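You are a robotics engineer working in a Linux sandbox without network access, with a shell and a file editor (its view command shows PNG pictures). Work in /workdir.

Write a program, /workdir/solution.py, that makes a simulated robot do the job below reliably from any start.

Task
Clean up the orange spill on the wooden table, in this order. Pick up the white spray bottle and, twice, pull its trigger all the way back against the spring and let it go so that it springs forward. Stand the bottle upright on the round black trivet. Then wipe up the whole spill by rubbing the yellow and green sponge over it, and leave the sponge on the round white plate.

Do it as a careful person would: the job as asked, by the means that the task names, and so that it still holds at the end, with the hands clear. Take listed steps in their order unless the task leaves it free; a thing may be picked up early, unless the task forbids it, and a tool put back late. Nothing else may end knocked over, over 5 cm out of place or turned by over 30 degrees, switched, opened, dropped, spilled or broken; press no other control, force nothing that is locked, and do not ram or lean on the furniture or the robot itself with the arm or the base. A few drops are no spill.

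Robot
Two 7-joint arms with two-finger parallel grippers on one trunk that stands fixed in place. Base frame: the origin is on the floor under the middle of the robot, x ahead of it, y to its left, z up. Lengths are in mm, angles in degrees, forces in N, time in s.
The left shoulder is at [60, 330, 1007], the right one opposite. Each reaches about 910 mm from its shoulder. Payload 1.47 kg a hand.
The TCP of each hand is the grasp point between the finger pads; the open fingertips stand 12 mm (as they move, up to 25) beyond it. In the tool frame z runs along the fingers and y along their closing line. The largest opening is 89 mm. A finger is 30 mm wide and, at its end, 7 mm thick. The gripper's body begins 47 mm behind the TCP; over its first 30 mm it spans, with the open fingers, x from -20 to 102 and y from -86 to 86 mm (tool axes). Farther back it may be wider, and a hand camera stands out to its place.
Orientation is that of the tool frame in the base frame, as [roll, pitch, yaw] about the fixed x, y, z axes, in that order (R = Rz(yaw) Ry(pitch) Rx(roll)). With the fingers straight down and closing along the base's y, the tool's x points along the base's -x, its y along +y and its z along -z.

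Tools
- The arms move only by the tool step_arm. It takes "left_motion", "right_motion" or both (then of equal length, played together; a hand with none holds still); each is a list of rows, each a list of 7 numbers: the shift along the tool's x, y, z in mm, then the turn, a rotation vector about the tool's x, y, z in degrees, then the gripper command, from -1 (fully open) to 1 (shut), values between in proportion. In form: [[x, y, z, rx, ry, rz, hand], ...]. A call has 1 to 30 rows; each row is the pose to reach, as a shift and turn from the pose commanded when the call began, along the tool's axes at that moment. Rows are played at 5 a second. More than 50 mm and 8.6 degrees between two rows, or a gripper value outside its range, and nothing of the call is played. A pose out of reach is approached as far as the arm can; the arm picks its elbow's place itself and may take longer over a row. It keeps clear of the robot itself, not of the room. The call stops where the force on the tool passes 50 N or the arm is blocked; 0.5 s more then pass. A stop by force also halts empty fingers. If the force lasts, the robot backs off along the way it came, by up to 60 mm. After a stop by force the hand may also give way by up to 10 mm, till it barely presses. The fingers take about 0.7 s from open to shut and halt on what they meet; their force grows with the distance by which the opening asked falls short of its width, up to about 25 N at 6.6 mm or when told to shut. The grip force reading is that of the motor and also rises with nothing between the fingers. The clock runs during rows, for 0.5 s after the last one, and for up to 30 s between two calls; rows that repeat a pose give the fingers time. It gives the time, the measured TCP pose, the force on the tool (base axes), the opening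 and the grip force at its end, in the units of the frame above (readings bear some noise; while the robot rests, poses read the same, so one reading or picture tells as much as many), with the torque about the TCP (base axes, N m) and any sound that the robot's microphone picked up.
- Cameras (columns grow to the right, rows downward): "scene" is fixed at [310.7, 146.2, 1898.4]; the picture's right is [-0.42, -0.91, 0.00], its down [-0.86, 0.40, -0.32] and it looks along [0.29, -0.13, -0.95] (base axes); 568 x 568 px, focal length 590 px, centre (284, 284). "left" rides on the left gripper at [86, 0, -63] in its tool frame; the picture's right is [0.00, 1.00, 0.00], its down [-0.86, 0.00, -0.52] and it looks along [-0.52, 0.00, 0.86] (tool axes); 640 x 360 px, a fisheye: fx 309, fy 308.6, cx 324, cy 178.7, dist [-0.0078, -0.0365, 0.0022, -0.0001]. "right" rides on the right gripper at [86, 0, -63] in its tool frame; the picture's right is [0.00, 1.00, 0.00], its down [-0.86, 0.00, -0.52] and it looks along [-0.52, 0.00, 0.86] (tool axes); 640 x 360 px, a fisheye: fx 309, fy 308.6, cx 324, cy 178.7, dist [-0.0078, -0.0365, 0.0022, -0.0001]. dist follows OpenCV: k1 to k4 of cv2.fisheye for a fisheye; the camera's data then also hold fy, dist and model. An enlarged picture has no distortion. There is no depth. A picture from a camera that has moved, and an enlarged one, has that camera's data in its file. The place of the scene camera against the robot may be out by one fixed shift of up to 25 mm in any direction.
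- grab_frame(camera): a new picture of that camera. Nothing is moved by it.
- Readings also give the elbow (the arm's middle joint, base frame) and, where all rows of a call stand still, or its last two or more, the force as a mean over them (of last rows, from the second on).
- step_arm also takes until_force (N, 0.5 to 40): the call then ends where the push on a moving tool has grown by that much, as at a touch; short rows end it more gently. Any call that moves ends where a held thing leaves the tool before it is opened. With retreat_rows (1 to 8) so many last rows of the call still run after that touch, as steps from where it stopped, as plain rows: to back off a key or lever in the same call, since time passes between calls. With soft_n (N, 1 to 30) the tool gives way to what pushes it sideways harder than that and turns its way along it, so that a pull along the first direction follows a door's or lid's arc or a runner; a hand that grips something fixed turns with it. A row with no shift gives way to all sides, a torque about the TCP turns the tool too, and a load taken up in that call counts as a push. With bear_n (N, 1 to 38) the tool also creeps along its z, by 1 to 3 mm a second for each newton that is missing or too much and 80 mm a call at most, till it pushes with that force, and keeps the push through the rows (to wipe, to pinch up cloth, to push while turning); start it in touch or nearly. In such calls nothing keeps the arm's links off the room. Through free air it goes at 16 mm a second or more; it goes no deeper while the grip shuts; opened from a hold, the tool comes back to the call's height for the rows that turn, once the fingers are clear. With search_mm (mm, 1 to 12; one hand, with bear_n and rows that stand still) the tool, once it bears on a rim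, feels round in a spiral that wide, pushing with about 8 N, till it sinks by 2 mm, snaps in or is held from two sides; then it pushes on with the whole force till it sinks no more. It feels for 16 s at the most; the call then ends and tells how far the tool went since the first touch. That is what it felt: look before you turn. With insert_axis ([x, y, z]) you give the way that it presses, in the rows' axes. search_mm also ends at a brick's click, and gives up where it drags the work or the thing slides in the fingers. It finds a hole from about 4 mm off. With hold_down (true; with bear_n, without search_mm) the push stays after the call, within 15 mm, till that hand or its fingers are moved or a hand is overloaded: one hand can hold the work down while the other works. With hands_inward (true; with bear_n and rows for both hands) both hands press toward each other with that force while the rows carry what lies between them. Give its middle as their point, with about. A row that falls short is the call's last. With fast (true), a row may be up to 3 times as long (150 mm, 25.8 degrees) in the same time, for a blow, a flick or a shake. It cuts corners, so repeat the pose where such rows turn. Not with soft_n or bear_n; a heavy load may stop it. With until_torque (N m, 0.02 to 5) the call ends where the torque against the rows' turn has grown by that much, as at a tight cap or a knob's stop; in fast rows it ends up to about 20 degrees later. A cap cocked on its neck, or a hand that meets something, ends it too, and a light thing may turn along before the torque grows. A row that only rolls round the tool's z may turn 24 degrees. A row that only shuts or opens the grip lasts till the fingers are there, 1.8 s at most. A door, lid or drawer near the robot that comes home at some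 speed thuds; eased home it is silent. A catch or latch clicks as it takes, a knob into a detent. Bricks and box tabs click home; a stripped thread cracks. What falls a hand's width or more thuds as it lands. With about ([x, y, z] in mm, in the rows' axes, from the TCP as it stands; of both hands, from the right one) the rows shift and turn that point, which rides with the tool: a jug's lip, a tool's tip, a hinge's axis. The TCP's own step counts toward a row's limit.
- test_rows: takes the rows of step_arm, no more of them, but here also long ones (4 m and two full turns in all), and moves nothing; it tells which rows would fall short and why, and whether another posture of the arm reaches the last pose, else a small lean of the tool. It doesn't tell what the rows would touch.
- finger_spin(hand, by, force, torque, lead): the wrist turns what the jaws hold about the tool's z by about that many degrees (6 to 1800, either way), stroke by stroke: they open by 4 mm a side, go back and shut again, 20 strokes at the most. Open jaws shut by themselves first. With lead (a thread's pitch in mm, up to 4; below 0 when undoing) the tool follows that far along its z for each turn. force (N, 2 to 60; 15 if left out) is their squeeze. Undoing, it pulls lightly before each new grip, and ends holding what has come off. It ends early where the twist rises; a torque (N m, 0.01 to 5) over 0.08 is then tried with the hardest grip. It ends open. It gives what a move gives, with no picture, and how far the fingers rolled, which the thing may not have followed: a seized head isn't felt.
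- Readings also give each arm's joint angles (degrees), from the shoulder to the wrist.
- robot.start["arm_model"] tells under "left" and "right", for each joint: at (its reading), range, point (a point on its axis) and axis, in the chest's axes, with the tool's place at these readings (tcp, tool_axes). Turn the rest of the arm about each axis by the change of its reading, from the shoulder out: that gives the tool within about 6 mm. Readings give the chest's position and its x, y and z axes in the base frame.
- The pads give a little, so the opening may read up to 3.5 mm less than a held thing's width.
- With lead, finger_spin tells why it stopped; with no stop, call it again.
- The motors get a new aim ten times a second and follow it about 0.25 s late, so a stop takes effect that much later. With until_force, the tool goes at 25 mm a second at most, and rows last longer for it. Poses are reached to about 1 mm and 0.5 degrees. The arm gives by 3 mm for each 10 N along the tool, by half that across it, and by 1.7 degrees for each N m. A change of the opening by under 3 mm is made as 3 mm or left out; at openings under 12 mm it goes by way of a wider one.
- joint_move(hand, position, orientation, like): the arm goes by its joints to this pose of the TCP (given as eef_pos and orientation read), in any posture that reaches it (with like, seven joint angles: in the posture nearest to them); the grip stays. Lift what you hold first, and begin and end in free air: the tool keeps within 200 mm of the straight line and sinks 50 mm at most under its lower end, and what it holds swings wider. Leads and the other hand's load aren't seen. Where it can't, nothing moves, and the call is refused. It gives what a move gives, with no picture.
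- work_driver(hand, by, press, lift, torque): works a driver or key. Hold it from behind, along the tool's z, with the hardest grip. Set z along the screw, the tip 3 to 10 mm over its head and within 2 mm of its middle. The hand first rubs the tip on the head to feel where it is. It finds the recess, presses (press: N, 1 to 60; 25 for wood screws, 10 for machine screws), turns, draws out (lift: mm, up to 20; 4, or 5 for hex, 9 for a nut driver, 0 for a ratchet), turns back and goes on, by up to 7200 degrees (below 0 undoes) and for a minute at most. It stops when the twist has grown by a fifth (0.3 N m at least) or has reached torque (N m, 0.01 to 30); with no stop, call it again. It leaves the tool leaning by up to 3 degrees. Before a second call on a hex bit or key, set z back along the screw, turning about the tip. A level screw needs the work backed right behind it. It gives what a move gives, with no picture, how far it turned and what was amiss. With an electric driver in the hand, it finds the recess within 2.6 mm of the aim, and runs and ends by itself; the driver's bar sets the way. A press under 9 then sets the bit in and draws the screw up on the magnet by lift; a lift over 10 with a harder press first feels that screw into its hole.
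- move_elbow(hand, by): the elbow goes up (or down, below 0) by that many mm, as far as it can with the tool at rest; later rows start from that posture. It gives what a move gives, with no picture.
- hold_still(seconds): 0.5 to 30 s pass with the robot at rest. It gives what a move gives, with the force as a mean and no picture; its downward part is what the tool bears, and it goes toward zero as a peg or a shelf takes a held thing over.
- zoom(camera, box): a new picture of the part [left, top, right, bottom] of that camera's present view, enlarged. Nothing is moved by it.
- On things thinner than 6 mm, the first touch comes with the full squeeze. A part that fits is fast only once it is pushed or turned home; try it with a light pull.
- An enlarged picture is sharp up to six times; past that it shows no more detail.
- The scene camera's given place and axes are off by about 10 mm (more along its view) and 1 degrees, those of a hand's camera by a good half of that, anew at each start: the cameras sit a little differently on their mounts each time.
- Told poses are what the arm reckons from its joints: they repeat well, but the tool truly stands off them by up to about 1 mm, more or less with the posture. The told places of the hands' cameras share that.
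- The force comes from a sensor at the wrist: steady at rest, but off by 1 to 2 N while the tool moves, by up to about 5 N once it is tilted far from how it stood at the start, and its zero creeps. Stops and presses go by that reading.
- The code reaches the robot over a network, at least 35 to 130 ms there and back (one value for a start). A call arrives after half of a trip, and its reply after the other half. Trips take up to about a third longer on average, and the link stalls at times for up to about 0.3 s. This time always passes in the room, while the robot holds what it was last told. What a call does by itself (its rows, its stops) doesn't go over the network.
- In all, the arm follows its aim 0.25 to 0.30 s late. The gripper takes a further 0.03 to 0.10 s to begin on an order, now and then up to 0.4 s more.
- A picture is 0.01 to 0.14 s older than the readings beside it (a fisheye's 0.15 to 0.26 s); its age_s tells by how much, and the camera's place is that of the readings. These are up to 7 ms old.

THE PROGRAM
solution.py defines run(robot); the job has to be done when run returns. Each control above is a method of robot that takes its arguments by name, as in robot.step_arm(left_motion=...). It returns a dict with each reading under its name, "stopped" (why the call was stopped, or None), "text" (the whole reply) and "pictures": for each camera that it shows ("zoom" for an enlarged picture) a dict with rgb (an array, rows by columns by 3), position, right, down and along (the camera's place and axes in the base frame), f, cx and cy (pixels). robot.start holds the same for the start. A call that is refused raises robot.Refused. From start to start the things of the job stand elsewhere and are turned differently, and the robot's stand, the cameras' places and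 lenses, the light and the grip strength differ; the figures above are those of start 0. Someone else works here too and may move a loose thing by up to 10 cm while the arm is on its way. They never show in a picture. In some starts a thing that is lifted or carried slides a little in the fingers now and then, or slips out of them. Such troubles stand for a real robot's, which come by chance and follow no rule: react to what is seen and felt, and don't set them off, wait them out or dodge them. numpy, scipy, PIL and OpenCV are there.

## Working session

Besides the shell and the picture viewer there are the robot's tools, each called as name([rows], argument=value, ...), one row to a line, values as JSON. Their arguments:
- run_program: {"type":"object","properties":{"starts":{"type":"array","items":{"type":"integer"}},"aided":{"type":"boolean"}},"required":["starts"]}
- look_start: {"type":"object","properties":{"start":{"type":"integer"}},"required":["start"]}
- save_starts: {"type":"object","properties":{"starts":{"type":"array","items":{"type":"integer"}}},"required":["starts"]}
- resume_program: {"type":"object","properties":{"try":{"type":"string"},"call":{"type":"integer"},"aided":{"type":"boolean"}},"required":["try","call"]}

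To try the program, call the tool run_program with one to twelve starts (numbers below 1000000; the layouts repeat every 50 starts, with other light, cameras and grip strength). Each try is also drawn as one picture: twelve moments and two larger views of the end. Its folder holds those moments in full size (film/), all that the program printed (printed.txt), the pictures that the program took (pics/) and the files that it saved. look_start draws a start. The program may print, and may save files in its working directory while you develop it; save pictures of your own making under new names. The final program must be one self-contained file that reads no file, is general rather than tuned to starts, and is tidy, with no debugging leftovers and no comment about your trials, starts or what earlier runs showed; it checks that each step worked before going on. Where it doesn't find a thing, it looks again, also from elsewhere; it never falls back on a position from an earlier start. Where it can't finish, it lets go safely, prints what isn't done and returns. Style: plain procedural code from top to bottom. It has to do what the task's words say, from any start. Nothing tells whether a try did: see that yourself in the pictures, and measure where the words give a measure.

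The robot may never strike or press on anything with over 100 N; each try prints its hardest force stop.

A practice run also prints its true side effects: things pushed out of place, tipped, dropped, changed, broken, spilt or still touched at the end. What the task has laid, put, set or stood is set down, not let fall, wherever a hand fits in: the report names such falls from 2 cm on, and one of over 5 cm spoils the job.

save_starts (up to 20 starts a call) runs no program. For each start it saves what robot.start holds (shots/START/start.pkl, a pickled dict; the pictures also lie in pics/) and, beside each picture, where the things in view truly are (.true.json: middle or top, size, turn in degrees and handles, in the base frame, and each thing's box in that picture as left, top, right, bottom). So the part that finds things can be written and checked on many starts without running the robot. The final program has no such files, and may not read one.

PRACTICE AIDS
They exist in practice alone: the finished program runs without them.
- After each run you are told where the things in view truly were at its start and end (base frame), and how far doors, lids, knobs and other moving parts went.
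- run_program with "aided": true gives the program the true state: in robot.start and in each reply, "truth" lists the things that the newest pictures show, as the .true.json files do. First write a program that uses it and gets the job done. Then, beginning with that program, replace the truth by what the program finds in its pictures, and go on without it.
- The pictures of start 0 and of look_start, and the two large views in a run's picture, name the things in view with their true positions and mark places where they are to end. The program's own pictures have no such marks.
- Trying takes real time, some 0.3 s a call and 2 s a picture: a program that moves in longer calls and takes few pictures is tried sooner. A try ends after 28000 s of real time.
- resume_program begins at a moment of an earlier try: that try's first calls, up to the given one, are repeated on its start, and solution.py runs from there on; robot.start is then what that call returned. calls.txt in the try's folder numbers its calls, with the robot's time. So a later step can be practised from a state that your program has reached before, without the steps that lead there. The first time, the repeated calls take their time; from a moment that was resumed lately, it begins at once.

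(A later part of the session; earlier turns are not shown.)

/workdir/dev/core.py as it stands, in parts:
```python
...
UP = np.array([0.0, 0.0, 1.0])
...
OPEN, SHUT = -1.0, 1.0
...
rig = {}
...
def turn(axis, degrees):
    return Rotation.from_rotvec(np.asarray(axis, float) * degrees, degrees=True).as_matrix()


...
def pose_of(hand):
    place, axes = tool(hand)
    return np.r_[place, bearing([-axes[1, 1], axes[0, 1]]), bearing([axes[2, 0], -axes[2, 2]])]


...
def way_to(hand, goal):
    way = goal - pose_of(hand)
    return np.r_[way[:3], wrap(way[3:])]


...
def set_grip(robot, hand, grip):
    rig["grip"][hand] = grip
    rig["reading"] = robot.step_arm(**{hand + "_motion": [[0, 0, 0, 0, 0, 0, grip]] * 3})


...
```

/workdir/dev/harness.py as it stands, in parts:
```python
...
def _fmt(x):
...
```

```bash
cd /workdir && cat dev/harness.py dev/mk.sh dev/sum.py dev/ed.py; ls dev; ls runs | tail -30
```

```text
# ======== development harness
import sys, pickle, time, traceback, functools
REC = []; LOG = []; NOW = {"call": 0, "truth": {}, "depth": 0}
def _fmt(x):
    if isinstance(x, dict):
        if "foot" in x: return "bottle(foot %s yaw %.0f lean %.1f m %.2f s %.0f)" % (np.round(x["foot"], 1), bearing(x["axes"][:, 0]), x.get("lean", 0), x.get("match", 0), x.get("score", 0))
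        if "points" in x: return "spill(%s n %d size %s lvl %.2f)" % (x["points"].mean(0).round(), len(x["points"]), np.ptp(x["points"], axis=0), x["level"])
        if "rgb" in x: return "view"
        return "{" + " ".join(f"{k}:{_fmt(v)}" for k, v in x.items()) + "}"
    if isinstance(x, np.ndarray): return str(np.round(x, 1).tolist()) if x.size < 8 else "n=%d" % len(x)
    if isinstance(x, (list, tuple)): return "[" + " ".join(map(_fmt, x)) + "]"
    if isinstance(x, float): return "%.2f" % x
    return str(x)
def _trace(name, enter=False):
    f = globals()[name]
    @functools.wraps(f)
    def g(*a, **k):
        if enter: print(" " * NOW["depth"] + ">", name, "call", NOW["call"])
        NOW["depth"] += 1
        try: out = f(*a, **k)
        finally: NOW["depth"] -= 1
        extra = ""
        if name == "check_hold": extra = " rel %s truth %s" % (_fmt((tool("right")[0] - held_bottle()[0]) @ held_bottle()[1] - GRIP_POINT), _tr("spray bottle"))
        if name == "find_bottle": extra = " truth " + _tr("spray bottle")
        if name == "find_trivet": extra = " truth " + _tr("trivet")
        if name == "find_plate": extra = " truth " + _tr("side plate")
        if name == "find_sponge": extra = " truth " + _tr("sponge")
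        if name == "trigger_angle": extra = " gap %s truth %s" % (gap("left"), NOW["truth"].get("spray bottle trigger", {}).get("now"))
        if name == "calibrate": out_s = _fmt(rig["mount"]) + " %.1f" % rig["table"] if out else "None"
        else: out_s = _fmt(out)
        print(" " * NOW["depth"] + "<", name, out_s, extra, NOW.pop("score", ""))
        return out
    globals()[name] = g
def _tr(n):
    t = NOW["truth"].get(n)
    return "-" if not t else "%s %s %s" % (t["centre"], (t["yaw"] + 360) % 360 - 180 if "yaw" in t else "", t.get("tilt", ""))
_best_cell = best_cell
def best_cell(cells, score, least, last=None):
    b = _best_cell(cells, score, -9, last)
    NOW["score"] = "score %.2f/%.2f" % (score[np.all(cells == b, -1)].max(), least); return _best_cell(cells, score, least, last)
for _n in "calibrate find_bottle find_trivet find_plate find_sponge find_spill spill_left check_hold trigger_angle holds_sponge lower".split(): _trace(_n)
for _n in "pick_up_bottle put_bottle_back pull_trigger stand_on_trivet pick_up_sponge rub lay_on_plate put_sponge_back survey let_go right_bottle".split():
    if _n in globals(): _trace(_n, True)
class _Robot:
    def __init__(self, robot): self._r = robot; self.start = robot.start; self.Refused = robot.Refused
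    def __getattr__(self, name):
        def call(**k):
            NOW["call"] += 1
            r = getattr(self._r, name)(**k)
            for t in r.get("truth") or []: NOW["truth"][t["name"]] = t
            if name == "grab_frame":
                c = dict(r["pictures"][k["camera"]]); c["rgb"] = cv2.imencode(".png", c["rgb"])[1]
                REC.append(dict(tag=sys._getframe(2).f_code.co_name, call=NOW["call"], name=k["camera"], cam=c, truth=r.get("truth") or [], r={a: b for a, b in rig["reading"].items() if a not in ("pictures", "truth", "arm_model")}))
            if name in ("step_arm", "joint_move"):
                for h in HANDS:
                    if h + "_motion" in k or k.get("hand") == h:
                        rig["reading"] = r
                        print(" " * NOW["depth"] + "  .%d t%.0f %s %s %s j%s F%s gap %s/%s %s %s" % (NOW["call"], r["t"], name[0], h[0], np.round(pose_of(h)).astype(int).tolist(), np.round(r[h + "_joint angles"]).astype(int).tolist(), r[h + "_force"], r[h + "_finger_gap"], r[h + "_finger_force"], "STOP " + r["stopped"][:90] if r["stopped"] else "", r.get("sound", "")))
            return r
        return call
_run = globals().get("dev_run", run)
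def run(robot):
    old = sys.stdout
    sys.stdout = open("log.txt", "w", buffering=1)
    try: _run(_Robot(robot))
    except Exception:
        traceback.print_exc(file=sys.stdout); raise
    finally:
        sys.stdout = old
        pickle.dump(REC, open("rec.pkl", "wb")); pickle.dump({k: rig[k] for k in ("mount", "table")}, open("cal.pkl", "wb"))
        print(open("log.txt").read().strip().split("\n")[-1])
cd /workdir; cat dev/core.py "$@" dev/harness.py > solution.py; python -c "import solution"
import sys,re,glob,os,numpy as np
for d in sorted(glob.glob('/workdir/runs/%s_*'%sys.argv[1]),key=lambda p:int(p.split('start')[-1])):
    L=open(d+'/log.txt').read().split('\n'); ev=[]
    ent=[l.split()[1] for l in L if l.strip().startswith('>')]
    std=['survey','pick_up_bottle','pull_trigger','stand_on_trivet','pick_up_sponge','rub','lay_on_plate']
    if ent!=std: ev.append('SEQ '+' '.join(e.replace('pick_up_','P').replace('put_','').replace('pull_trigger','trig').replace('stand_on_trivet','stand').replace('lay_on_plate','lay') for e in ent[1:]))
    mn={}; slide=0
    for l in L:
        m=re.search(r'< find_(trivet|plate|sponge) .*score ([-\d.]+)/',l)
        if m: mn[m[1]]=min(mn.get(m[1],9),float(m[2]))
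        m=re.search(r'< find_bottle .* m ([\d.]+)',l)
        if m: mn['bottle']=min(mn.get('bottle',9),float(m[1]))
        m=re.search(r'check_hold (\w+)  rel \[([-\d.]+), [-\d.]+, ([-\d.]+)',l)
        if m and (m[1]=='False' or abs(float(m[2]))>7 or abs(float(m[3]))>7): ev.append('hold(%s %s %s)'%(m[1][0],m[2],m[3]))
        if 'STOP' in l and 'changed by as much' not in l: ev.append('STOP@'+l.split()[0]+l[l.index('hand):')+6:][:25] if 'hand):' in l else l[-60:])
        if re.search(r'< find_\w+ None',l): ev.append(l.split()[1]+' None')
        if 'holds_sponge False' in l: ev.append('nosponge')
        if 'spill_left' in l and '[[] 1.00]' not in l: ev.append(l.strip())
    print(os.path.basename(d)[9:],' '.join('%s%.2f'%(k[0:2],v) for k,v in sorted(mn.items())),'|',L[-2][:5] if L[-2].startswith('Done') else L[-2][:80],'|','; '.join(ev))
def edit(*pairs, f='/workdir/dev/core.py'):
    s=open(f).read()
    for a,b in pairs:
        assert s.count(a)==1,(s.count(a),a)
        s=s.replace(a,b)
    open(f,'w').write(s)
def func(name,new,f='/workdir/dev/core.py'):
    import re
    s=open(f).read(); i=s.index('\ndef %s('%name)+1; m=re.search(r'\n\n\n',s[i:]); j=i+m.start() if m else len(s.rstrip())
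    open(f,'w').write(s[:i]+new.strip('\n')+s[j:] if new else s[:i]+s[j+3:])
aided1.py
aided2_body.py
b1.py
b2.py
b3.py
bottle.py
c1.py
c2.py
c3.py
c4.py
cal.pkl
core.py
core_v1.py
ed.py
f1.py
f2.py
flat.py
harness.py
joints.py
k1.py
kin.py
lib.py
m1.png
m2.png
mk.sh
mont.py
moved.py
p1.py
rec.py
rect.py
s1.py
sum.py
t1.py
t2.py
t3.py
t4.py
t5.py
t6.py
t7.py
t8.py
t9.py
v1.py
v2.py
vision.py
w1.py
w2.py
w3.py
w4.py
w5.py
012_start64
012_start65
012_start66
012_start67
012_start68
012_start69
013_start101
013_start102
013_start103
013_start104
013_start105
013_start106
013_start107
013_start108
013_start109
013_start110
013_start111
013_start112
014_start113
014_start114
014_start115
014_start116
014_start117
014_start118
014_start119
014_start150
014_start151
014_start152
014_start153
014_start154
```

```bash
cd /workdir && cat > dev/x_moved.py <<'EOF'

# ======== test: first estimates are wrong, as if the things had been moved
def dev_run(robot):
    rng = np.random.default_rng(int(abs(robot.start["left_eef_pos"][0]) * 10))
    def off():
        a = rng.uniform(0, 2 * np.pi); return rng.uniform(50, 100) * np.array([np.cos(a), np.sin(a), 0])
    def once(name, change):
        f = globals()[name]; st = {"n": 0}
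        def g(*a, **k):
            out = f(*a, **k); st["n"] += 1
            if st["n"] == 1 and out is not None:
                out = change(out); print("FAKE", name, _fmt(out))
            return out
        globals()[name] = g
    once("find_bottle", lambda b: dict(b, foot=b["foot"] + off(), axes=turn(UP, rng.uniform(-30, 30)) @ b["axes"]))
    once("find_trivet", lambda p: p + off())
    once("find_plate", lambda p: p + off())
    once("find_sponge", lambda s: dict(top=s["top"] + off(), heading=s["heading"] + rng.uniform(-30, 30)))
    real_run(robot)
real_run = run
EOF
sh dev/mk.sh dev/x_moved.py
```

```text
(no output)
```

run_program(starts=[155,156,157,158,159,160], aided=true)

```text
start 155: the program ran to its end; ended at 185 s after 137 calls; force stops 0; side effects: none; picture: runs/015_start155/film.png
truly, at the start (base frame, mm): spray bottle middle [529.0, 8.0, 995.0], turned 164.0 degrees; spray bottle trigger middle [565.0, -2.0, 1085.0], turned to -0.0 degrees (shut 0.0, open 20.0); trivet middle [722.0, -336.0, 869.0], turned 101.0 degrees; sponge middle [493.0, 132.0, 876.0]; side plate middle [528.0, 407.0, 870.0], turned 108.0 degrees
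truly, at the end (base frame, mm): spray bottle middle [728.0, -337.0, 1013.0], turned -171.0 degrees; spray bottle trigger middle [765.0, -331.0, 1103.0], turned to -0.0 degrees (shut 0.0, open 20.0); trivet middle [722.0, -336.0, 869.0], turned 101.0 degrees; sponge middle [526.0, 407.0, 882.0]; side plate middle [528.0, 407.0, 870.0], turned 108.0 degrees
truly, parts that move: spray bottle trigger turns from 0 (shut) to 20 (open) degrees: -0 at the start, -0 to 20 on the way, -0 at the end; hot plate dial turns from 0 (shut) to -240 (open) degrees: -0 at the start, -0 to -0 on the way, -0 at the end
Done: two pulls, bottle on the trivet, spill wiped up, sponge on the plate.

start 156: the program ran to its end; ended at 193 s after 136 calls; force stops 0; side effects: none; picture: runs/015_start156/film.png
truly, at the start (base frame, mm): spray bottle middle [530.0, -186.0, 995.0], turned -20.0 degrees; spray bottle trigger middle [495.0, -174.0, 1085.0], turned to -0.0 degrees (shut 0.0, open 20.0); trivet middle [568.0, -480.0, 869.0], turned 22.0 degrees; sponge middle [447.0, 48.0, 876.0]; side plate middle [631.0, 264.0, 870.0], turned -73.0 degrees
truly, at the end (base frame, mm): spray bottle middle [570.0, -481.0, 1013.0], turned -6.0 degrees; spray bottle trigger middle [534.0, -477.0, 1103.0], turned to -0.0 degrees (shut 0.0, open 20.0); trivet middle [568.0, -480.0, 869.0], turned 22.0 degrees; sponge middle [628.0, 262.0, 882.0]; side plate middle [631.0, 264.0, 870.0], turned -73.0 degrees
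truly, parts that move: spray bottle trigger turns from 0 (shut) to 20 (open) degrees: -0 at the start, -0 to 20 on the way, -0 at the end; hot plate dial turns from 0 (shut) to -240 (open) degrees: -0 at the start, -0 to -0 on the way, -0 at the end
Done: two pulls, bottle on the trivet, spill wiped up, sponge on the plate.

start 157: the program ran to its end; ended at 200 s after 157 calls; force stops 0; side effects: none; picture: runs/015_start157/film.png
truly, at the start (base frame, mm): spray bottle middle [506.0, -104.0, 995.0], turned -25.0 degrees; spray bottle trigger middle [472.0, -89.0, 1085.0], turned to -0.0 degrees (shut 0.0, open 20.0); trivet middle [522.0, -309.0, 869.0], turned -45.0 degrees; sponge middle [514.0, 54.0, 876.0]; side plate middle [602.0, 358.0, 870.0], turned 120.0 degrees
truly, at the end (base frame, mm): spray bottle middle [519.0, -310.0, 1013.0], turned 12.0 degrees; spray bottle trigger middle [484.0, -318.0, 1103.0], turned to -0.0 degrees (shut 0.0, open 20.0); trivet middle [522.0, -309.0, 869.0], turned -45.0 degrees; sponge middle [602.0, 357.0, 882.0]; side plate middle [602.0, 358.0, 870.0], turned 120.0 degrees
truly, parts that move: spray bottle trigger turns from 0 (shut) to 20 (open) degrees: -0 at the start, -0 to 20 on the way, -0 at the end; hot plate dial turns from 0 (shut) to -240 (open) degrees: -0 at the start, -0 to -0 on the way, -0 at the end
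Done: two pulls, bottle on the trivet, spill wiped up, sponge on the plate.

start 158: the program ran to its end; ended at 187 s after 136 calls; force stops 0; side effects: none; picture: runs/015_start158/film.png
truly, at the start (base frame, mm): spray bottle middle [558.0, -75.0, 995.0], turned 59.0 degrees; spray bottle trigger middle [539.0, -106.0, 1085.0], turned to -0.0 degrees (shut 0.0, open 20.0); trivet middle [578.0, -292.0, 869.0], turned 104.0 degrees; sponge middle [443.0, 105.0, 876.0]; side plate middle [595.0, 345.0, 870.0], turned -126.0 degrees
truly, at the end (base frame, mm): spray bottle middle [580.0, -293.0, 1013.0], turned 14.0 degrees; spray bottle trigger middle [545.0, -301.0, 1103.0], turned to -0.0 degrees (shut 0.0, open 20.0); trivet middle [578.0, -292.0, 869.0], turned 104.0 degrees; sponge middle [594.0, 345.0, 882.0]; side plate middle [595.0, 345.0, 870.0], turned -126.0 degrees
truly, parts that move: spray bottle trigger turns from 0 (shut) to 20 (open) degrees: -0 at the start, -0 to 20 on the way, -0 at the end; hot plate dial turns from 0 (shut) to -240 (open) degrees: -0 at the start, -0 to -0 on the way, -0 at the end
Done: two pulls, bottle on the trivet, spill wiped up, sponge on the plate.

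start 159: the program ran to its end; ended at 177 s after 136 calls; force stops 0; side effects: none; picture: runs/015_start159/film.png
truly, at the start (base frame, mm): spray bottle middle [500.0, -132.0, 995.0], turned -99.0 degrees; spray bottle trigger middle [506.0, -95.0, 1085.0], turned to -0.0 degrees (shut 0.0, open 20.0); trivet middle [504.0, -412.0, 869.0], turned 110.0 degrees; sponge middle [482.0, 60.0, 876.0]; side plate middle [599.0, 282.0, 870.0], turned -131.0 degrees
truly, at the end (base frame, mm): spray bottle middle [515.0, -412.0, 1013.0], turned 180.0 degrees; spray bottle trigger middle [551.0, -412.0, 1103.0], turned to -0.0 degrees (shut 0.0, open 20.0); trivet middle [504.0, -412.0, 869.0], turned 110.0 degrees; sponge middle [597.0, 283.0, 882.0]; side plate middle [599.0, 282.0, 870.0], turned -131.0 degrees
truly, parts that move: spray bottle trigger turns from 0 (shut) to 20 (open) degrees: -0 at the start, -0 to 20 on the way, -0 at the end; hot plate dial turns from 0 (shut) to -240 (open) degrees: -0 at the start, -0 to -0 on the way, -0 at the end
Done: two pulls, bottle on the trivet, spill wiped up, sponge on the plate.

start 160: the program ran to its end; ended at 199 s after 153 calls; force stops 0; side effects: none; picture: runs/015_start160/film.png
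truly, at the start (base frame, mm): spray bottle middle [494.0, -163.0, 995.0], turned 142.0 degrees; spray bottle trigger middle [523.0, -185.0, 1085.0], turned to -0.0 degrees (shut 0.0, open 20.0); trivet middle [473.0, -431.0, 869.0], turned -80.0 degrees; sponge middle [465.0, -53.0, 876.0]; side plate middle [573.0, 223.0, 870.0], turned 66.0 degrees
truly, at the end (base frame, mm): spray bottle middle [479.0, -432.0, 1013.0], turned 176.0 degrees; spray bottle trigger middle [516.0, -435.0, 1103.0], turned to -0.0 degrees (shut 0.0, open 20.0); trivet middle [473.0, -431.0, 869.0], turned -80.0 degrees; sponge middle [572.0, 221.0, 882.0]; side plate middle [573.0, 223.0, 870.0], turned 66.0 degrees
truly, parts that move: spray bottle trigger turns from 0 (shut) to 20 (open) degrees: -0 at the start, -0 to 20 on the way, -0 at the end; hot plate dial turns from 0 (shut) to -240 (open) degrees: -0 at the start, -0 to -0 on the way, -0 at the end
Done: two pulls, bottle on the trivet, spill wiped up, sponge on the plate.
```

```bash
cd /workdir && python dev/sum.py 015; grep -v '^ *\.[0-9]' runs/015_start157/log.txt | cut -c1-190
```

```text
155 bo0.73 pl0.50 sp0.90 tr0.36 | Done: | SEQ Pbottle Pbottle trig stand Psponge Psponge rub lay
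156 bo0.82 pl0.62 sp0.90 tr0.40 | Done: | SEQ Pbottle Pbottle trig stand Psponge Psponge rub lay
157 bo0.81 pl0.17 sp0.90 tr0.41 | Done: | SEQ Pbottle Pbottle trig stand Psponge survey Psponge rub lay; hold(T -1.9 10.4); find_plate None
158 bo0.76 pl0.62 sp0.82 tr0.38 | Done: | SEQ Pbottle Pbottle trig stand Psponge Psponge rub lay
159 bo0.73 pl0.62 sp0.68 tr0.41 | Done: | SEQ Pbottle Pbottle trig stand Psponge Psponge rub lay
160 bo0.71 pl0.31 sp0.87 tr0.38 | Done: | SEQ Pbottle Pbottle trig stand Psponge survey Psponge rub lay; find_plate None
> survey call 3
< survey [view view view view view view view view]  
< calibrate {left:[3.6, -0.8, -9.7, -0.0, 0.0, 0.2] right:[2.2, -4.8, 0.4, -0.4, -0.1, -0.6]} 861.1  
< find_spill spill([653.  51. 861.] n 1190 size [68. 80.  0.] lvl 0.53)  
< find_bottle bottle(foot [ 508.6 -104.   861.1] yaw 156 lean 0.0 m 0.81 s 6934)  truth [506.0, -104.0, 995.0] 155.0 0 
FAKE find_bottle bottle(foot [ 521.7 -175.4  861.1] yaw 151 lean 0.0 m 0.81 s 6934)
< find_trivet [520.0, -310.0, 879.1]  truth [522.0, -309.0, 869.0] 135.0 0 score 0.45/0.27
FAKE find_trivet [473.6, -243.0, 879.1]
> pick_up_bottle call 21
 < find_bottle bottle(foot [ 506.8 -105.5  861.1] yaw 156 lean 0.0 m 0.86 s 2375)  truth [506.0, -104.0, 995.0] 155.0 0 
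< pick_up_bottle False  
< find_bottle bottle(foot [ 506.7 -105.6  861.1] yaw 156 lean 0.0 m 0.86 s 2255)  truth [506.0, -104.0, 995.0] 155.0 0 
< find_trivet [520.0, -310.0, 879.1]  truth [522.0, -309.0, 869.0] 135.0 0 score 0.49/0.27
> pick_up_bottle call 30
 < find_bottle bottle(foot [ 506.  -106.6  861.1] yaw 155 lean 0.0 m 0.86 s 1640)  truth [506.0, -104.0, 995.0] 155.0 0 
 < find_bottle bottle(foot [ 505.8 -107.5  861.1] yaw 154 lean 0.0 m 0.90 s 2294)  truth [506.0, -104.0, 995.0] 155.0 0 
< pick_up_bottle True  
> pull_trigger call 44
 < check_hold True  rel [-0.0, 0.0, 5.2] truth [505.0, -107.0, 1030.0] -170.0 1 
 < check_hold True  rel [-0.8, -0.0, 4.8] truth [505.0, -107.0, 1030.0] -170.0 1 
 < check_hold True  rel [-0.8, -0.0, 3.9] truth [505.0, -107.0, 1030.0] -170.0 1 
 < check_hold True  rel [-0.6, -0.0, 3.8] truth [505.0, -109.0, 1031.0] -169.0 0 
 < trigger_angle 18  gap 52.7 truth 20.0 
 < check_hold True  rel [-0.7, -0.0, 3.6] truth [505.0, -107.0, 1030.0] -170.0 1 
 < trigger_angle 0  gap 88.7 truth -0.0 
 < check_hold True  rel [-0.7, -0.0, 4.0] truth [506.0, -110.0, 1031.0] -169.0 1 
 < trigger_angle 18  gap 52.7 truth 20.0 
 < check_hold True  rel [0.0, -0.0, 4.3] truth [506.0, -107.0, 1030.0] -170.0 1 
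 < trigger_angle 0  gap 88.7 truth -0.0 
< pull_trigger True  
> stand_on_trivet call 70
 < check_hold True  rel [0.6, -0.0, 3.6] truth [510.0, -162.0, 1035.0] -150.0 1 
 < find_trivet [522.0, -310.0, 879.1]  truth [522.0, -309.0, 869.0] 135.0 0 score 0.45/0.27
 < check_hold True  rel [-1.9, -0.0, 10.4] truth [521.0, -310.0, 1026.0] -168.0 2 
 < find_trivet [522.0, -304.0, 879.1]  truth [522.0, -309.0, 869.0] 135.0 0 score 0.41/0.27
 < lower True  
< stand_on_trivet True  
< find_bottle bottle(foot [ 520.9 -310.8  879.1] yaw -167 lean 0.0 m 0.81 s 1202)  truth [519.0, -310.0, 1013.0] -168.0 0 
< find_trivet [522.0, -310.0, 879.1]  truth [522.0, -309.0, 869.0] 135.0 0 score 0.45/0.27
< find_sponge {top:[514.0, 54.0, 893.1] heading:78}  truth [514.0, 54.0, 876.0]   score 0.90/0.35
FAKE find_sponge {top:[521.8, -38.4, 893.1] heading:105.20}
< find_plate [602.0, 356.0, 867.1]  truth [602.0, 358.0, 870.0] -60.0 0 score 0.70/0.42
FAKE find_plate [564.1, 418.9, 867.1]
> pick_up_sponge call 93
 < find_sponge {top:[514.0, 52.0, 893.1] heading:78}  truth [514.0, 54.0, 876.0]   score 0.96/0.35
< pick_up_sponge False  
< find_sponge {top:[514.0, 52.0, 893.1] heading:78}  truth [514.0, 54.0, 876.0]   score 0.95/0.35
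< find_plate None  truth [602.0, 358.0, 870.0] -60.0 0 score 0.17/0.42
> survey call 100
< survey [view view view view view view view view]  
< find_plate [602.0, 356.0, 867.1]  truth [602.0, 358.0, 870.0] -60.0 0 score 0.72/0.42
> pick_up_sponge call 118
 < find_sponge {top:[512.0, 54.0, 893.1] heading:78}  truth [514.0, 54.0, 876.0]   score 0.97/0.35
 < find_sponge {top:[514.0, 54.0, 893.1] heading:78}  truth [514.0, 54.0, 876.0]   score 0.98/0.35
 < holds_sponge True  
< pick_up_sponge True  
> rub call 129
 < lower True  
 < holds_sponge True  
 < spill_left [[] 1.00]  
< rub True  
> lay_on_plate call 140
 < holds_sponge True  
 < find_plate [602.0, 356.0, 867.1]  truth [602.0, 358.0, 870.0] -60.0 0 score 0.63/0.42
 < lower True  
< lay_on_plate True  
< find_sponge {top:[602.0, 356.0, 899.1] heading:3}  truth [602.0, 357.0, 882.0]   score 0.93/0.35
< find_plate [602.0, 356.0, 867.1]  truth [602.0, 358.0, 870.0] -60.0 0 score 0.71/0.42
Done: two pulls, bottle on the trivet, spill wiped up, sponge on the plate.
```

```bash
cd /workdir && cat > dev/x_drop.py <<'EOF'

# ======== test: the held things are lost in mid-carry
def dev_run(robot):
    rng = np.random.default_rng(int(abs(robot.start["left_eef_pos"][0]) * 10))
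    plan = {"right": rng.choice(["pull_trigger", "stand_on_trivet", "stand_on_trivet"]), "left": rng.choice(["rub", "lay_on_plate"])}
    skip = {"right": int(rng.integers(0, 2)) * (plan["right"] != "pull_trigger"), "left": 1}
    real_glide = glide
    def fake_glide(robot, goals, step, **options):
        names = []; f = sys._getframe()
        while f: names.append(f.f_code.co_name); f = f.f_back
        for hand in goals:
            if plan.get(hand) in names and rig["held"][hand] and np.linalg.norm(way_to(hand, goals[hand])) > 15:
                if skip[hand]: skip[hand] -= 1; continue
                plan.pop(hand)
                real_glide(robot, {hand: pose_of(hand) + rng.uniform(0.2, 0.8) * way_to(hand, goals[hand])}, step)
                g = rig["grip"][hand]; print("FAKE DROP", hand, pose_of(hand).round(), rig["trivet"])
                set_grip(robot, hand, OPEN if hand == "left" else 0.2); set_grip(robot, hand, g)
                return "the thing left the tool"
        return real_glide(robot, goals, step, **options)
    globals()["glide"] = fake_glide
    real_run(robot)
real_run = run
EOF
sh dev/mk.sh dev/x_drop.py
```

```text
(no output)
```

run_program(starts=[161,162,163,164,165,166,167,168], aided=true)

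```text
start 161: the program ran to its end; ended at 224 s after 169 calls; force stops 0; side effects: none; picture: runs/016_start161/film.png
truly, at the start (base frame, mm): spray bottle middle [641.0, -76.0, 995.0], turned 79.0 degrees; spray bottle trigger middle [634.0, -112.0, 1085.0], turned to -0.0 degrees (shut 0.0, open 20.0); trivet middle [484.0, -285.0, 869.0], turned -2.0 degrees; sponge middle [448.0, 110.0, 876.0]; side plate middle [595.0, 375.0, 870.0], turned 119.0 degrees
truly, at the end (base frame, mm): spray bottle middle [493.0, -284.0, 1013.0], turned 16.0 degrees; spray bottle trigger middle [458.0, -294.0, 1103.0], turned to -0.0 degrees (shut 0.0, open 20.0); trivet middle [484.0, -285.0, 869.0], turned -2.0 degrees; sponge middle [595.0, 373.0, 882.0]; side plate middle [595.0, 375.0, 870.0], turned 119.0 degrees
truly, parts that move: spray bottle trigger turns from 0 (shut) to 20 (open) degrees: -0 at the start, -0 to 20 on the way, -0 at the end; hot plate dial turns from 0 (shut) to -240 (open) degrees: -0 at the start, -0 to -0 on the way, -0 at the end
Done: two pulls, bottle on the trivet, spill wiped up, sponge on the plate.

start 162: the program ran to its end; ended at 115 s after 87 calls; force stops 0; side effects: spray tipped; spray was dropped, not set down; sponge was laid on the spill, not wiped over it; picture: runs/016_start162/film.png
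truly, at the start (base frame, mm): spray bottle middle [562.0, -162.0, 995.0], turned -94.0 degrees; spray bottle trigger middle [564.0, -125.0, 1085.0], turned to -0.0 degrees (shut 0.0, open 20.0); trivet middle [760.0, -384.0, 869.0], turned 172.0 degrees; sponge middle [523.0, 106.0, 876.0]; side plate middle [542.0, 303.0, 870.0], turned 22.0 degrees
truly, at the end (base frame, mm): spray bottle middle [616.0, -421.0, 887.0], turned -168.0 degrees; spray bottle trigger middle [671.0, -501.0, 885.0], turned to -0.0 degrees (shut 0.0, open 20.0); trivet middle [761.0, -384.0, 869.0], turned 172.0 degrees; sponge middle [523.0, 106.0, 876.0]; side plate middle [542.0, 303.0, 870.0], turned 22.0 degrees
truly, parts that move: spray bottle trigger turns from 0 (shut) to 20 (open) degrees: -0 at the start, -0 to 20 on the way, -0 at the end
Stopped because the bottle has fallen over. Not done: stand the bottle on the trivet; wipe up the spill; leave the sponge on the plate

start 163: the program ran to its end; ended at 233 s after 172 calls; force stops 0; side effects: none; picture: runs/016_start163/film.png
truly, at the start (base frame, mm): spray bottle middle [627.0, -192.0, 995.0], turned -145.0 degrees; spray bottle trigger middle [657.0, -171.0, 1085.0], turned to -0.0 degrees (shut 0.0, open 20.0); trivet middle [617.0, -470.0, 869.0], turned -165.0 degrees; sponge middle [507.0, 50.0, 876.0]; side plate middle [705.0, 249.0, 870.0], turned -98.0 degrees
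truly, at the end (base frame, mm): spray bottle middle [625.0, -474.0, 1013.0], turned 176.0 degrees; spray bottle trigger middle [661.0, -477.0, 1103.0], turned to -0.0 degrees (shut 0.0, open 20.0); trivet middle [617.0, -470.0, 869.0], turned -165.0 degrees; sponge middle [705.0, 247.0, 882.0]; side plate middle [705.0, 249.0, 870.0], turned -98.0 degrees
truly, parts that move: spray bottle trigger turns from 0 (shut) to 20 (open) degrees: -0 at the start, -0 to 20 on the way, -0 at the end; hot plate dial turns from 0 (shut) to -240 (open) degrees: -0 at the start, -0 to -0 on the way, -0 at the end
Done: two pulls, bottle on the trivet, spill wiped up, sponge on the plate.

start 164: the program ran to its end; ended at 232 s after 176 calls; force stops 0; side effects: none; picture: runs/016_start164/film.png
truly, at the start (base frame, mm): spray bottle middle [620.0, -17.0, 995.0], turned 170.0 degrees; spray bottle trigger middle [657.0, -23.0, 1085.0], turned to -0.0 degrees (shut 0.0, open 20.0); trivet middle [758.0, -326.0, 869.0], turned -168.0 degrees; sponge middle [512.0, 60.0, 876.0]; side plate middle [648.0, 356.0, 870.0], turned 79.0 degrees
truly, at the end (base frame, mm): spray bottle middle [764.0, -327.0, 1013.0], turned -169.0 degrees; spray bottle trigger middle [800.0, -320.0, 1103.0], turned to -0.0 degrees (shut 0.0, open 20.0); trivet middle [758.0, -326.0, 869.0], turned -168.0 degrees; sponge middle [648.0, 356.0, 882.0]; side plate middle [648.0, 356.0, 870.0], turned 79.0 degrees
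truly, parts that move: spray bottle trigger turns from 0 (shut) to 20 (open) degrees: -0 at the start, -0 to 20 on the way, -0 at the end; hot plate dial turns from 0 (shut) to -240 (open) degrees: -0 at the start, -0 to -0 on the way, -0 at the end
Done: two pulls, bottle on the trivet, spill wiped up, sponge on the plate.

start 165: the program ran to its end; ended at 236 s after 176 calls; force stops 0; side effects: none; picture: runs/016_start165/film.png
truly, at the start (base frame, mm): spray bottle middle [594.0, -68.0, 995.0], turned -138.0 degrees; spray bottle trigger middle [621.0, -44.0, 1085.0], turned to -0.0 degrees (shut 0.0, open 20.0); trivet middle [587.0, -353.0, 869.0], turned 36.0 degrees; sponge middle [560.0, 82.0, 876.0]; side plate middle [592.0, 291.0, 870.0], turned -96.0 degrees
truly, at the end (base frame, mm): spray bottle middle [596.0, -351.0, 1013.0], turned -172.0 degrees; spray bottle trigger middle [633.0, -347.0, 1103.0], turned to -0.0 degrees (shut 0.0, open 20.0); trivet middle [587.0, -353.0, 869.0], turned 36.0 degrees; sponge middle [593.0, 290.0, 882.0]; side plate middle [592.0, 291.0, 870.0], turned -96.0 degrees
truly, parts that move: spray bottle trigger turns from 0 (shut) to 20 (open) degrees: -0 at the start, -0 to 20 on the way, -0 at the end; hot plate dial turns from 0 (shut) to -240 (open) degrees: -0 at the start, -0 to -0 on the way, -0 at the end
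Done: two pulls, bottle on the trivet, spill wiped up, sponge on the plate.

start 166: the program ran to its end; ended at 237 s after 188 calls; force stops 0; side effects: none; picture: runs/016_start166/film.png
truly, at the start (base frame, mm): spray bottle middle [650.0, -75.0, 995.0], turned 23.0 degrees; spray bottle trigger middle [616.0, -89.0, 1085.0], turned to -0.0 degrees (shut 0.0, open 20.0); trivet middle [591.0, -342.0, 869.0], turned -145.0 degrees; sponge middle [540.0, 91.0, 876.0]; side plate middle [635.0, 303.0, 870.0], turned -124.0 degrees
truly, at the end (base frame, mm): spray bottle middle [590.0, -343.0, 1013.0], turned 9.0 degrees; spray bottle trigger middle [554.0, -348.0, 1103.0], turned to -0.0 degrees (shut 0.0, open 20.0); trivet middle [591.0, -342.0, 869.0], turned -145.0 degrees; sponge middle [637.0, 302.0, 882.0]; side plate middle [635.0, 303.0, 870.0], turned -124.0 degrees
truly, parts that move: spray bottle trigger turns from 0 (shut) to 20 (open) degrees: -0 at the start, -0 to 20 on the way, -0 at the end; hot plate dial turns from 0 (shut) to -240 (open) degrees: -0 at the start, -0 to -0 on the way, -0 at the end
Done: two pulls, bottle on the trivet, spill wiped up, sponge on the plate.

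start 167: the program ran to its end; ended at 115 s after 86 calls; force stops 0; side effects: spray tipped; salt dish was pushed out of place; spray was dropped, not set down; sponge was laid on the spill, not wiped over it; spray bottle was let fall 9 cm into its place; picture: runs/016_start167/film.png
truly, at the start (base frame, mm): spray bottle middle [661.0, -171.0, 995.0], turned -105.0 degrees; spray bottle trigger middle [670.0, -135.0, 1085.0], turned to -0.0 degrees (shut 0.0, open 20.0); trivet middle [594.0, -435.0, 869.0], turned 107.0 degrees; sponge middle [517.0, -96.0, 876.0]; side plate middle [545.0, 240.0, 870.0], turned -87.0 degrees
truly, at the end (base frame, mm): spray bottle middle [715.0, -40.0, 887.0], turned 171.0 degrees; spray bottle trigger middle [766.0, 43.0, 885.0], turned to -0.0 degrees (shut 0.0, open 20.0); trivet middle [594.0, -435.0, 869.0], turned 107.0 degrees; sponge middle [517.0, -96.0, 876.0]; side plate middle [545.0, 240.0, 870.0], turned -87.0 degrees
truly, parts that move: spray bottle trigger turns from 0 (shut) to 20 (open) degrees: -0 at the start, -0 to 20 on the way, -0 at the end
Stopped because the bottle has fallen over. Not done: stand the bottle on the trivet; wipe up the spill; leave the sponge on the plate

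start 168: the program ran to its end; ended at 291 s after 222 calls; force stops 0; side effects: none; picture: runs/016_start168/film.png
truly, at the start (base frame, mm): spray bottle middle [546.0, -28.0, 995.0], turned 62.0 degrees; spray bottle trigger middle [529.0, -61.0, 1085.0], turned to -0.0 degrees (shut 0.0, open 20.0); trivet middle [549.0, -385.0, 869.0], turned -91.0 degrees; sponge middle [496.0, 115.0, 876.0]; side plate middle [627.0, 389.0, 870.0], turned 71.0 degrees
truly, at the end (base frame, mm): spray bottle middle [549.0, -388.0, 1013.0], turned 4.0 degrees; spray bottle trigger middle [512.0, -390.0, 1103.0], turned to -0.0 degrees (shut 0.0, open 20.0); trivet middle [549.0, -385.0, 869.0], turned -91.0 degrees; sponge middle [628.0, 389.0, 882.0]; side plate middle [627.0, 389.0, 870.0], turned 71.0 degrees
truly, parts that move: spray bottle trigger turns from 0 (shut) to 20 (open) degrees: -0 at the start, -0 to 20 on the way, -0 at the end; hot plate dial turns from 0 (shut) to -240 (open) degrees: -0 at the start, -0 to -0 on the way, -0 at the end
Done: two pulls, bottle on the trivet, spill wiped up, sponge on the plate.
```

```bash
cd /workdir && python dev/sum.py 016; for s in 162 167; do echo == $s; grep -A22 'FAKE DROP' runs/016_start$s/log.txt | cut -c1-210; done; grep -h 'FAKE DROP right' runs/016_*/log.txt
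```

```text
161 bo0.76 pl0.61 sp0.90 tr0.41 | Done: | SEQ Pbottle trig bottle_back Pbottle trig stand Psponge rub lay sponge_back Psponge lay; nosponge
162 bo0.76 tr0.49 | Stopped because the bottle has fallen over. Not done: stand the bottle on the tr | SEQ Pbottle trig stand bottle_back survey let_go
163 bo0.73 pl0.68 sp0.89 tr0.39 | Done: | SEQ Pbottle trig bottle_back Pbottle trig stand Psponge rub lay sponge_back Psponge lay; nosponge
164 bo0.75 pl0.62 sp0.90 tr0.39 | Done: | SEQ Pbottle trig stand bottle_back Pbottle stand Psponge rub lay sponge_back Psponge lay
165 bo0.78 pl0.59 sp0.90 tr0.39 | Done: | SEQ Pbottle trig stand bottle_back Pbottle stand Psponge rub lay sponge_back Psponge lay; hold(T -0.5 8.0); hold(T -0.3 8.2); hold(T 0.4 9.6); hold(T 0.3 8.9); hold(T 1.1 9.4); hold(T 0.7 9.0); hold(T 0.6 9.2); hold(T 0.0 7.5)
166 bo0.80 pl0.28 sp0.89 tr0.41 | Done: | SEQ Pbottle trig stand bottle_back Pbottle stand Psponge rub sponge_back survey Psponge rub lay; nosponge; find_plate None
167 bo0.80 tr0.45 | Stopped because the bottle has fallen over. Not done: stand the bottle on the tr | SEQ Pbottle trig stand bottle_back survey let_go
168 bo0.82 pl0.32 sp0.90 tr0.27 | Done: | SEQ Pbottle bottle_back Pbottle trig bottle_back survey Pbottle trig stand Psponge rub sponge_back survey Psponge rub lay; STOP@.35 the held thing left the ; find_trivet None; nosponge; find_plate None
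== 162
FAKE DROP right [ 627. -236. 1162.   13.   45.] [ 760.         -386.          879.35495722]
   .62 t84 s r [627, -236, 1163, 13, 45] j[4, -11, 4, 117, 8, 30, -10] F[-0.5, -0.4, -0.7] gap 35.5/0.1  
   .63 t85 s r [627, -236, 1163, 13, 45] j[4, -11, 4, 117, 8, 30, -10] F[-0.2, -0.7, -0.4] gap 0.0/22.5  
< stand_on_trivet False  
> put_bottle_back call 63
   .65 t88 s r [627, -236, 1163, 13, 45] j[4, -11, 4, 117, 8, 30, -10] F[-0.5, -0.6, -0.5] gap 88.8/0.0  
   .66 t90 s r [552, -255, 1242, 13, 45] j[4, -25, 3, 116, 8, 44, -10] F[-0.1, -0.5, -0.6] gap 88.8/0.1  
< put_bottle_back None  
< find_bottle bottle(foot [ 587.  -292.1  904.3] yaw 12 lean 94.1 m 0.79 s 1130)  truth [616.0, -421.0, 887.0] 12.0 91 
> survey call 69
   .70 t94 s l [440, 260, 1250, -35, 28] j[3, -50, -4, 138, 43, 45, -54] F[0.1, -0.5, -0.2] gap 88.8/0.0  
   .70 t94 s r [440, -260, 1250, 35, 28] j[21, -53, -14, 140, 24, 38, -40] F[-1.1, -0.2, -0.7] gap 88.8/0.1  
   .71 t98 s l [380, 220, 1251, -170, 90] j[40, -17, -14, 85, -5, 111, -146] F[-0.1, 0.0, 0.4] gap 88.8/0.1  
   .71 t98 s r [380, -221, 1251, 170, 90] j[75, -23, -37, 85, -14, 113, -136] F[0.3, 0.0, 0.2] gap 88.8/0.0  
   .75 t102 s l [450, 250, 1230, -110, 55] j[23, 0, -32, 79, 34, 116, -108] F[-0.4, -0.3, 0.1] gap 88.8/0.1  
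   .75 t102 s r [449, -250, 1230, 110, 55] j[58, -2, -65, 80, 32, 115, -106] F[-1.3, 0.0, 0.4] gap 88.8/0.1  
   .79 t106 s l [560, 300, 1249, -65, 25] j[16, -8, -35, 102, 61, 82, -91] F[0.1, -0.7, 0.3] gap 88.8/0.1  
   .79 t106 s r [560, -301, 1250, 65, 25] j[49, -17, -59, 102, 50, 73, -86] F[-2.0, -0.2, -0.6] gap 88.8/0.1  
   .83 t109 s l [440, 260, 1249, -35, 28] j[0, -50, -3, 138, 44, 46, -56] F[0.1, -0.2, 0.1] gap 88.8/0.1  
   .83 t109 s r [440, -260, 1249, 35, 28] j[13, -51, -10, 139, 33, 40, -47] F[-1.7, -0.9, -0.5] gap 88.8/0.2  
< survey [view view view view view view view view]  
< find_bottle bottle(foot [ 580.  -294.7  904.3] yaw 13 lean 94.1 m 0.76 s 2095)  truth [616.0, -421.0, 887.0] 12.0 91 
> let_go call 86
== 167
FAKE DROP right [ 649. -224. 1161.   14.   45.] [ 594.         -436.          878.86183887]
   .61 t84 s r [649, -224, 1162, 15, 45] j[26, -6, -16, 112, 4, 29, -7] F[0.0, 1.1, 0.1] gap 35.6/0.1  
   .62 t85 s r [649, -224, 1162, 15, 45] j[26, -6, -16, 112, 4, 29, -7] F[0.0, 1.2, 0.2] gap 0.0/22.5  
< stand_on_trivet False  
> put_bottle_back call 62
   .64 t88 s r [649, -224, 1162, 15, 45] j[26, -6, -16, 112, 4, 29, -7] F[-0.2, 1.2, 0.3] gap 88.8/0.0  
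   .65 t90 s r [574, -244, 1240, 14, 45] j[27, -21, -15, 113, -4, 43, -2] F[0.0, 0.9, 0.2] gap 88.8/0.0  
< put_bottle_back None  
< find_bottle bottle(foot [ 690.6 -173.8  894.6] yaw -9 lean 92.1 m 0.81 s 1656)  truth [715.0, -40.0, 887.0] -9.0 91 
> survey call 68
   .69 t94 s l [440, 260, 1250, -35, 28] j[4, -50, -5, 138, 42, 45, -54] F[-0.7, -0.7, 0.3] gap 88.8/0.0  
   .69 t94 s r [439, -260, 1250, 35, 28] j[36, -57, -24, 140, 1, 35, -24] F[-0.6, 0.8, 0.5] gap 88.8/0.0  
   .70 t99 s l [380, 221, 1249, -170, 90] j[40, -17, -15, 85, -5, 111, -146] F[0.5, 0.0, 0.0] gap 88.8/0.1  
   .70 t99 s r [380, -220, 1251, 170, 90] j[105, -35, -46, 83, -28, 120, -121] F[0.1, 0.0, -0.3] gap 88.8/0.1  
   .74 t103 s l [450, 250, 1230, -110, 55] j[24, -1, -33, 80, 34, 116, -108] F[0.1, -0.4, -0.2] gap 88.8/0.0  
   .74 t103 s r [450, -250, 1230, 110, 55] j[96, -34, -71, 82, 3, 106, -82] F[-0.9, -1.1, 0.2] gap 88.8/0.0  
   .78 t106 s l [560, 300, 1250, -65, 25] j[17, -8, -36, 101, 60, 82, -90] F[-0.5, -0.6, -0.2] gap 88.8/0.0  
   .78 t106 s r [560, -300, 1249, 65, 25] j[74, -41, -65, 105, 21, 59, -68] F[-1.0, -0.3, 0.6] gap 88.8/0.1  
   .82 t110 s l [440, 260, 1250, -35, 28] j[1, -50, -3, 138, 44, 46, -55] F[-0.5, -0.5, 0.3] gap 88.8/0.1  
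   .82 t110 s r [440, -261, 1250, 35, 28] j[27, -54, -18, 140, 15, 35, -35] F[-0.4, 1.1, 0.2] gap 88.8/0.1  
< survey [view view view view view view view view]  
< find_bottle bottle(foot [ 691.  -171.8  894.4] yaw -9 lean 91.8 m 0.80 s 5129)  truth [715.0, -40.0, 887.0] -9.0 91 
> let_go call 85
FAKE DROP right [ 643.  -72. 1160.   66.   45.] [ 484.         -286.          878.36726448]
FAKE DROP right [ 627. -236. 1162.   13.   45.] [ 760.         -386.          879.35495722]
FAKE DROP right [ 625. -194. 1160.   19.   45.] [ 618.         -472.          878.42868757]
FAKE DROP right [ 729. -262. 1159.   16.   45.] [ 758.         -328.          878.03243674]
FAKE DROP right [ 590. -293. 1170.   14.   46.] [ 588.         -354.          879.81243397]
FAKE DROP right [ 614. -242. 1160.   19.   45.] [ 590.         -344.          877.95494217]
FAKE DROP right [ 649. -224. 1161.   14.   45.] [ 594.         -436.          878.86183887]
FAKE DROP right [ 551.  -29. 1161.   30.   45.] [ 550.         -388.          877.59248673]
```

View /workdir/runs/016_start162/film.png

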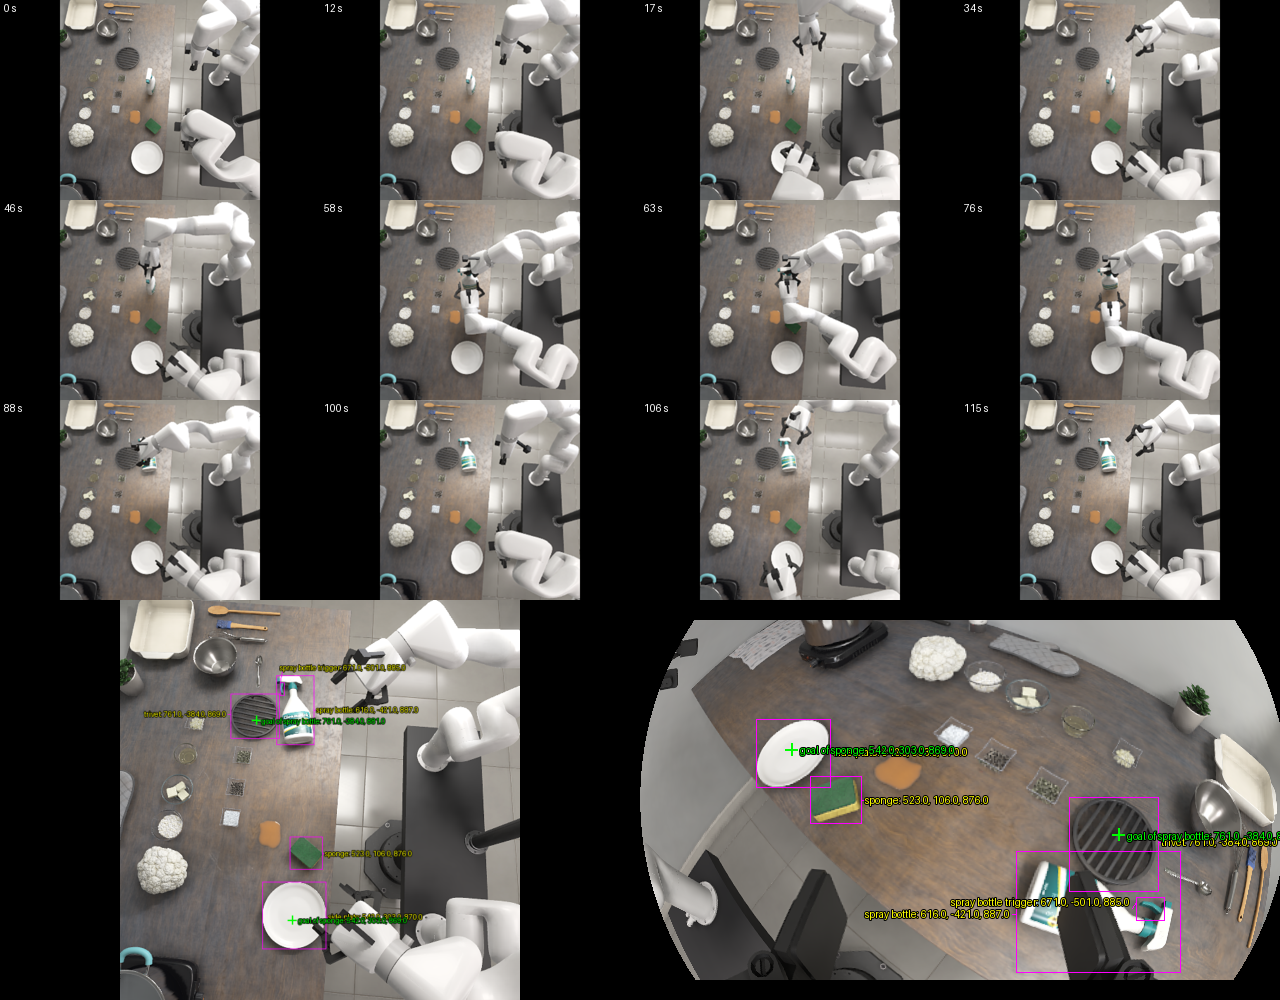

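```bash
cd /workdir && grep -B4 -A8 'held thing left' runs/016_start168/log.txt | cut -c1-220; grep -h 'held thing left' runs/*/log.txt | cut -c1-170; grep -A16 'FAKE DROP right' runs/016_start168/log.txt | cut -c1-200
```

```text
   .26 t41 s r [532, -60, 1156, 63, 45] j[16, -12, 4, 114, 41, 49, -62] F[0.6, 0.0, 0.3] gap 88.8/0.1  
 < find_bottle bottle(foot [548.6 -28.2 859.6] yaw -118 lean 0.0 m 0.89 s 2475)  truth [546.0, -28.0, 995.0] -118.0 0 
   .30 t45 s r [549, -27, 1120, 63, 45] j[18, -6, 6, 114, 42, 42, -63] F[0.4, -0.4, -0.1] gap 88.8/0.0  
   .34 t48 s r [549, -28, 1120, 63, 45] j[18, -6, 6, 114, 42, 42, -63] F[-0.2, 0.5, -0.1] gap 24.1/27.7  
   .35 t50 s r [549, -29, 1160, 62, 45] j[18, -7, 6, 109, 38, 46, -58] F[0.3, -0.2, 0.1] gap 0.0/19.4 STOP stopped in row 5 (right hand): the held thing left the tool; the commanded pose is now the 
 > put_bottle_back call 35
    .37 t53 s r [549, -29, 1160, 62, 45] j[18, -7, 6, 109, 38, 46, -58] F[0.3, -0.1, -0.1] gap 88.8/0.1  
    .38 t55 s r [512, -98, 1237, 62, 45] j[14, -16, 1, 106, 37, 62, -57] F[0.1, -0.2, 0.2] gap 88.8/0.0  
 < put_bottle_back None  
< pick_up_bottle False  
< find_bottle bottle(foot [550.3 -28.8 859.6] yaw -117 lean 0.0 m 0.82 s 1458)  truth [547.0, -29.0, 995.0] -117.0 0 
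< find_trivet [548.0, -388.0, 877.6]  truth [549.0, -385.0, 869.0] 89.0 0 score 0.29/0.27
  .42 t59 s l [440, 260, 1250, -35, 28] j[2, -50, -4, 138, 43, 46, -54] F[1.9, 0.5, 1.0] gap 88.8/0.0  
go right [640.0, -352.0, 1160.0, 10.0, 45.0] err [-27.0, 72.0, 1.3, 9.8, -0.3] stopped in row 14 (right hand): the held thing left the tool; the commanded pose is now the
stopped in row 14 (right hand): the held thing left the tool; the commanded pose is now the measured one
   .35 t50 s r [646, -74, 1161, 40, 45] j[5, 3, 16, 101, 23, 35, -34] F[-0.1, -0.3, 1.1] gap 0.0/22.4 STOP stopped in row 5 (right hand): the held thing left the tool; th
   .56 t72 s r [656, -71, 1162, 40, 45] j[6, 5, 15, 99, 22, 35, -33] F[0.0, -0.2, 1.4] gap 0.0/22.2 STOP stopped in row 4 (right hand): the held thing left the tool; the 
   .35 t51 s r [507, -107, 1161, -25, 45] j[-55, -58, 62, 113, 28, 59, 30] F[-0.2, -0.2, 0.1] gap 0.0/22.8 STOP stopped in row 5 (right hand): the held thing left the too
   .35 t52 s r [722, -50, 1161, 72, 45] j[16, 35, -7, 52, 45, 73, -67] F[1.3, -2.0, -0.3] gap 0.0/18.1 STOP stopped in row 4 (right hand): the held thing left the tool; t
   .35 t50 s r [549, -29, 1160, 62, 45] j[18, -7, 6, 109, 38, 46, -58] F[0.3, -0.2, 0.1] gap 0.0/19.4 STOP stopped in row 5 (right hand): the held thing left the tool; th
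FAKE DROP right [ 551.  -29. 1161.   30.   45.] [ 550.         -388.          877.59248673]
   .58 t77 s r [551, -29, 1159, 29, 45] j[9, -11, 21, 117, 6, 28, -2] F[0.5, -0.2, 0.1] gap 35.6/0.0  
   .59 t78 s r [551, -29, 1159, 29, 45] j[9, -11, 21, 117, 6, 28, -2] F[0.5, -0.3, 0.0] gap 0.0/22.6  
< pull_trigger False  
> put_bottle_back call 59
   .61 t81 s r [551, -29, 1159, 29, 45] j[9, -11, 21, 117, 6, 28, -2] F[0.6, -0.2, 0.0] gap 88.8/0.0  
   .62 t83 s r [483, -68, 1237, 30, 45] j[12, -26, 16, 117, 11, 43, -5] F[0.4, -0.3, -0.1] gap 88.8/0.1  
< put_bottle_back None  
< find_bottle bottle(foot [553.1 -27.1 859.6] yaw -151 lean 0.0 m 0.82 s 1583)  truth [550.0, -26.0, 995.0] -150.0 0 
< find_trivet None  truth [549.0, -385.0, 869.0] 89.0 0 score 0.27/0.27
> survey call 65
   .66 t88 s l [440, 261, 1250, -35, 28] j[2, -50, -4, 138, 43, 45, -54] F[1.3, 0.5, 0.7] gap 88.8/0.1  
   .66 t88 s r [440, -260, 1251, 35, 28] j[22, -53, -15, 139, 22, 38, -39] F[0.3, 0.2, 0.5] gap 88.8/0.0  
   .67 t93 s l [379, 220, 1250, -170, 90] j[39, -17, -14, 86, -4, 111, -146] F[-0.2, 0.4, 0.4] gap 88.8/0.0  
   .67 t93 s r [380, -220, 1250, 170, 90] j[77, -23, -38, 85, -15, 113, -134] F[0.0, -0.2, -0.2] gap 88.8/0.0  
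   .71 t97 s l [450, 251, 1230, -110, 55] j[22, -1, -31, 79, 34, 116, -108] F[-0.5, 1.2, -0.4] gap 88.8/0.0  
   .71 t97 s r [450, -250, 1230, 110, 55] j[61, -2, -68, 79, 32, 115, -107] F[-0.4, -0.5, 0.2] gap 88.8/0.1  
```

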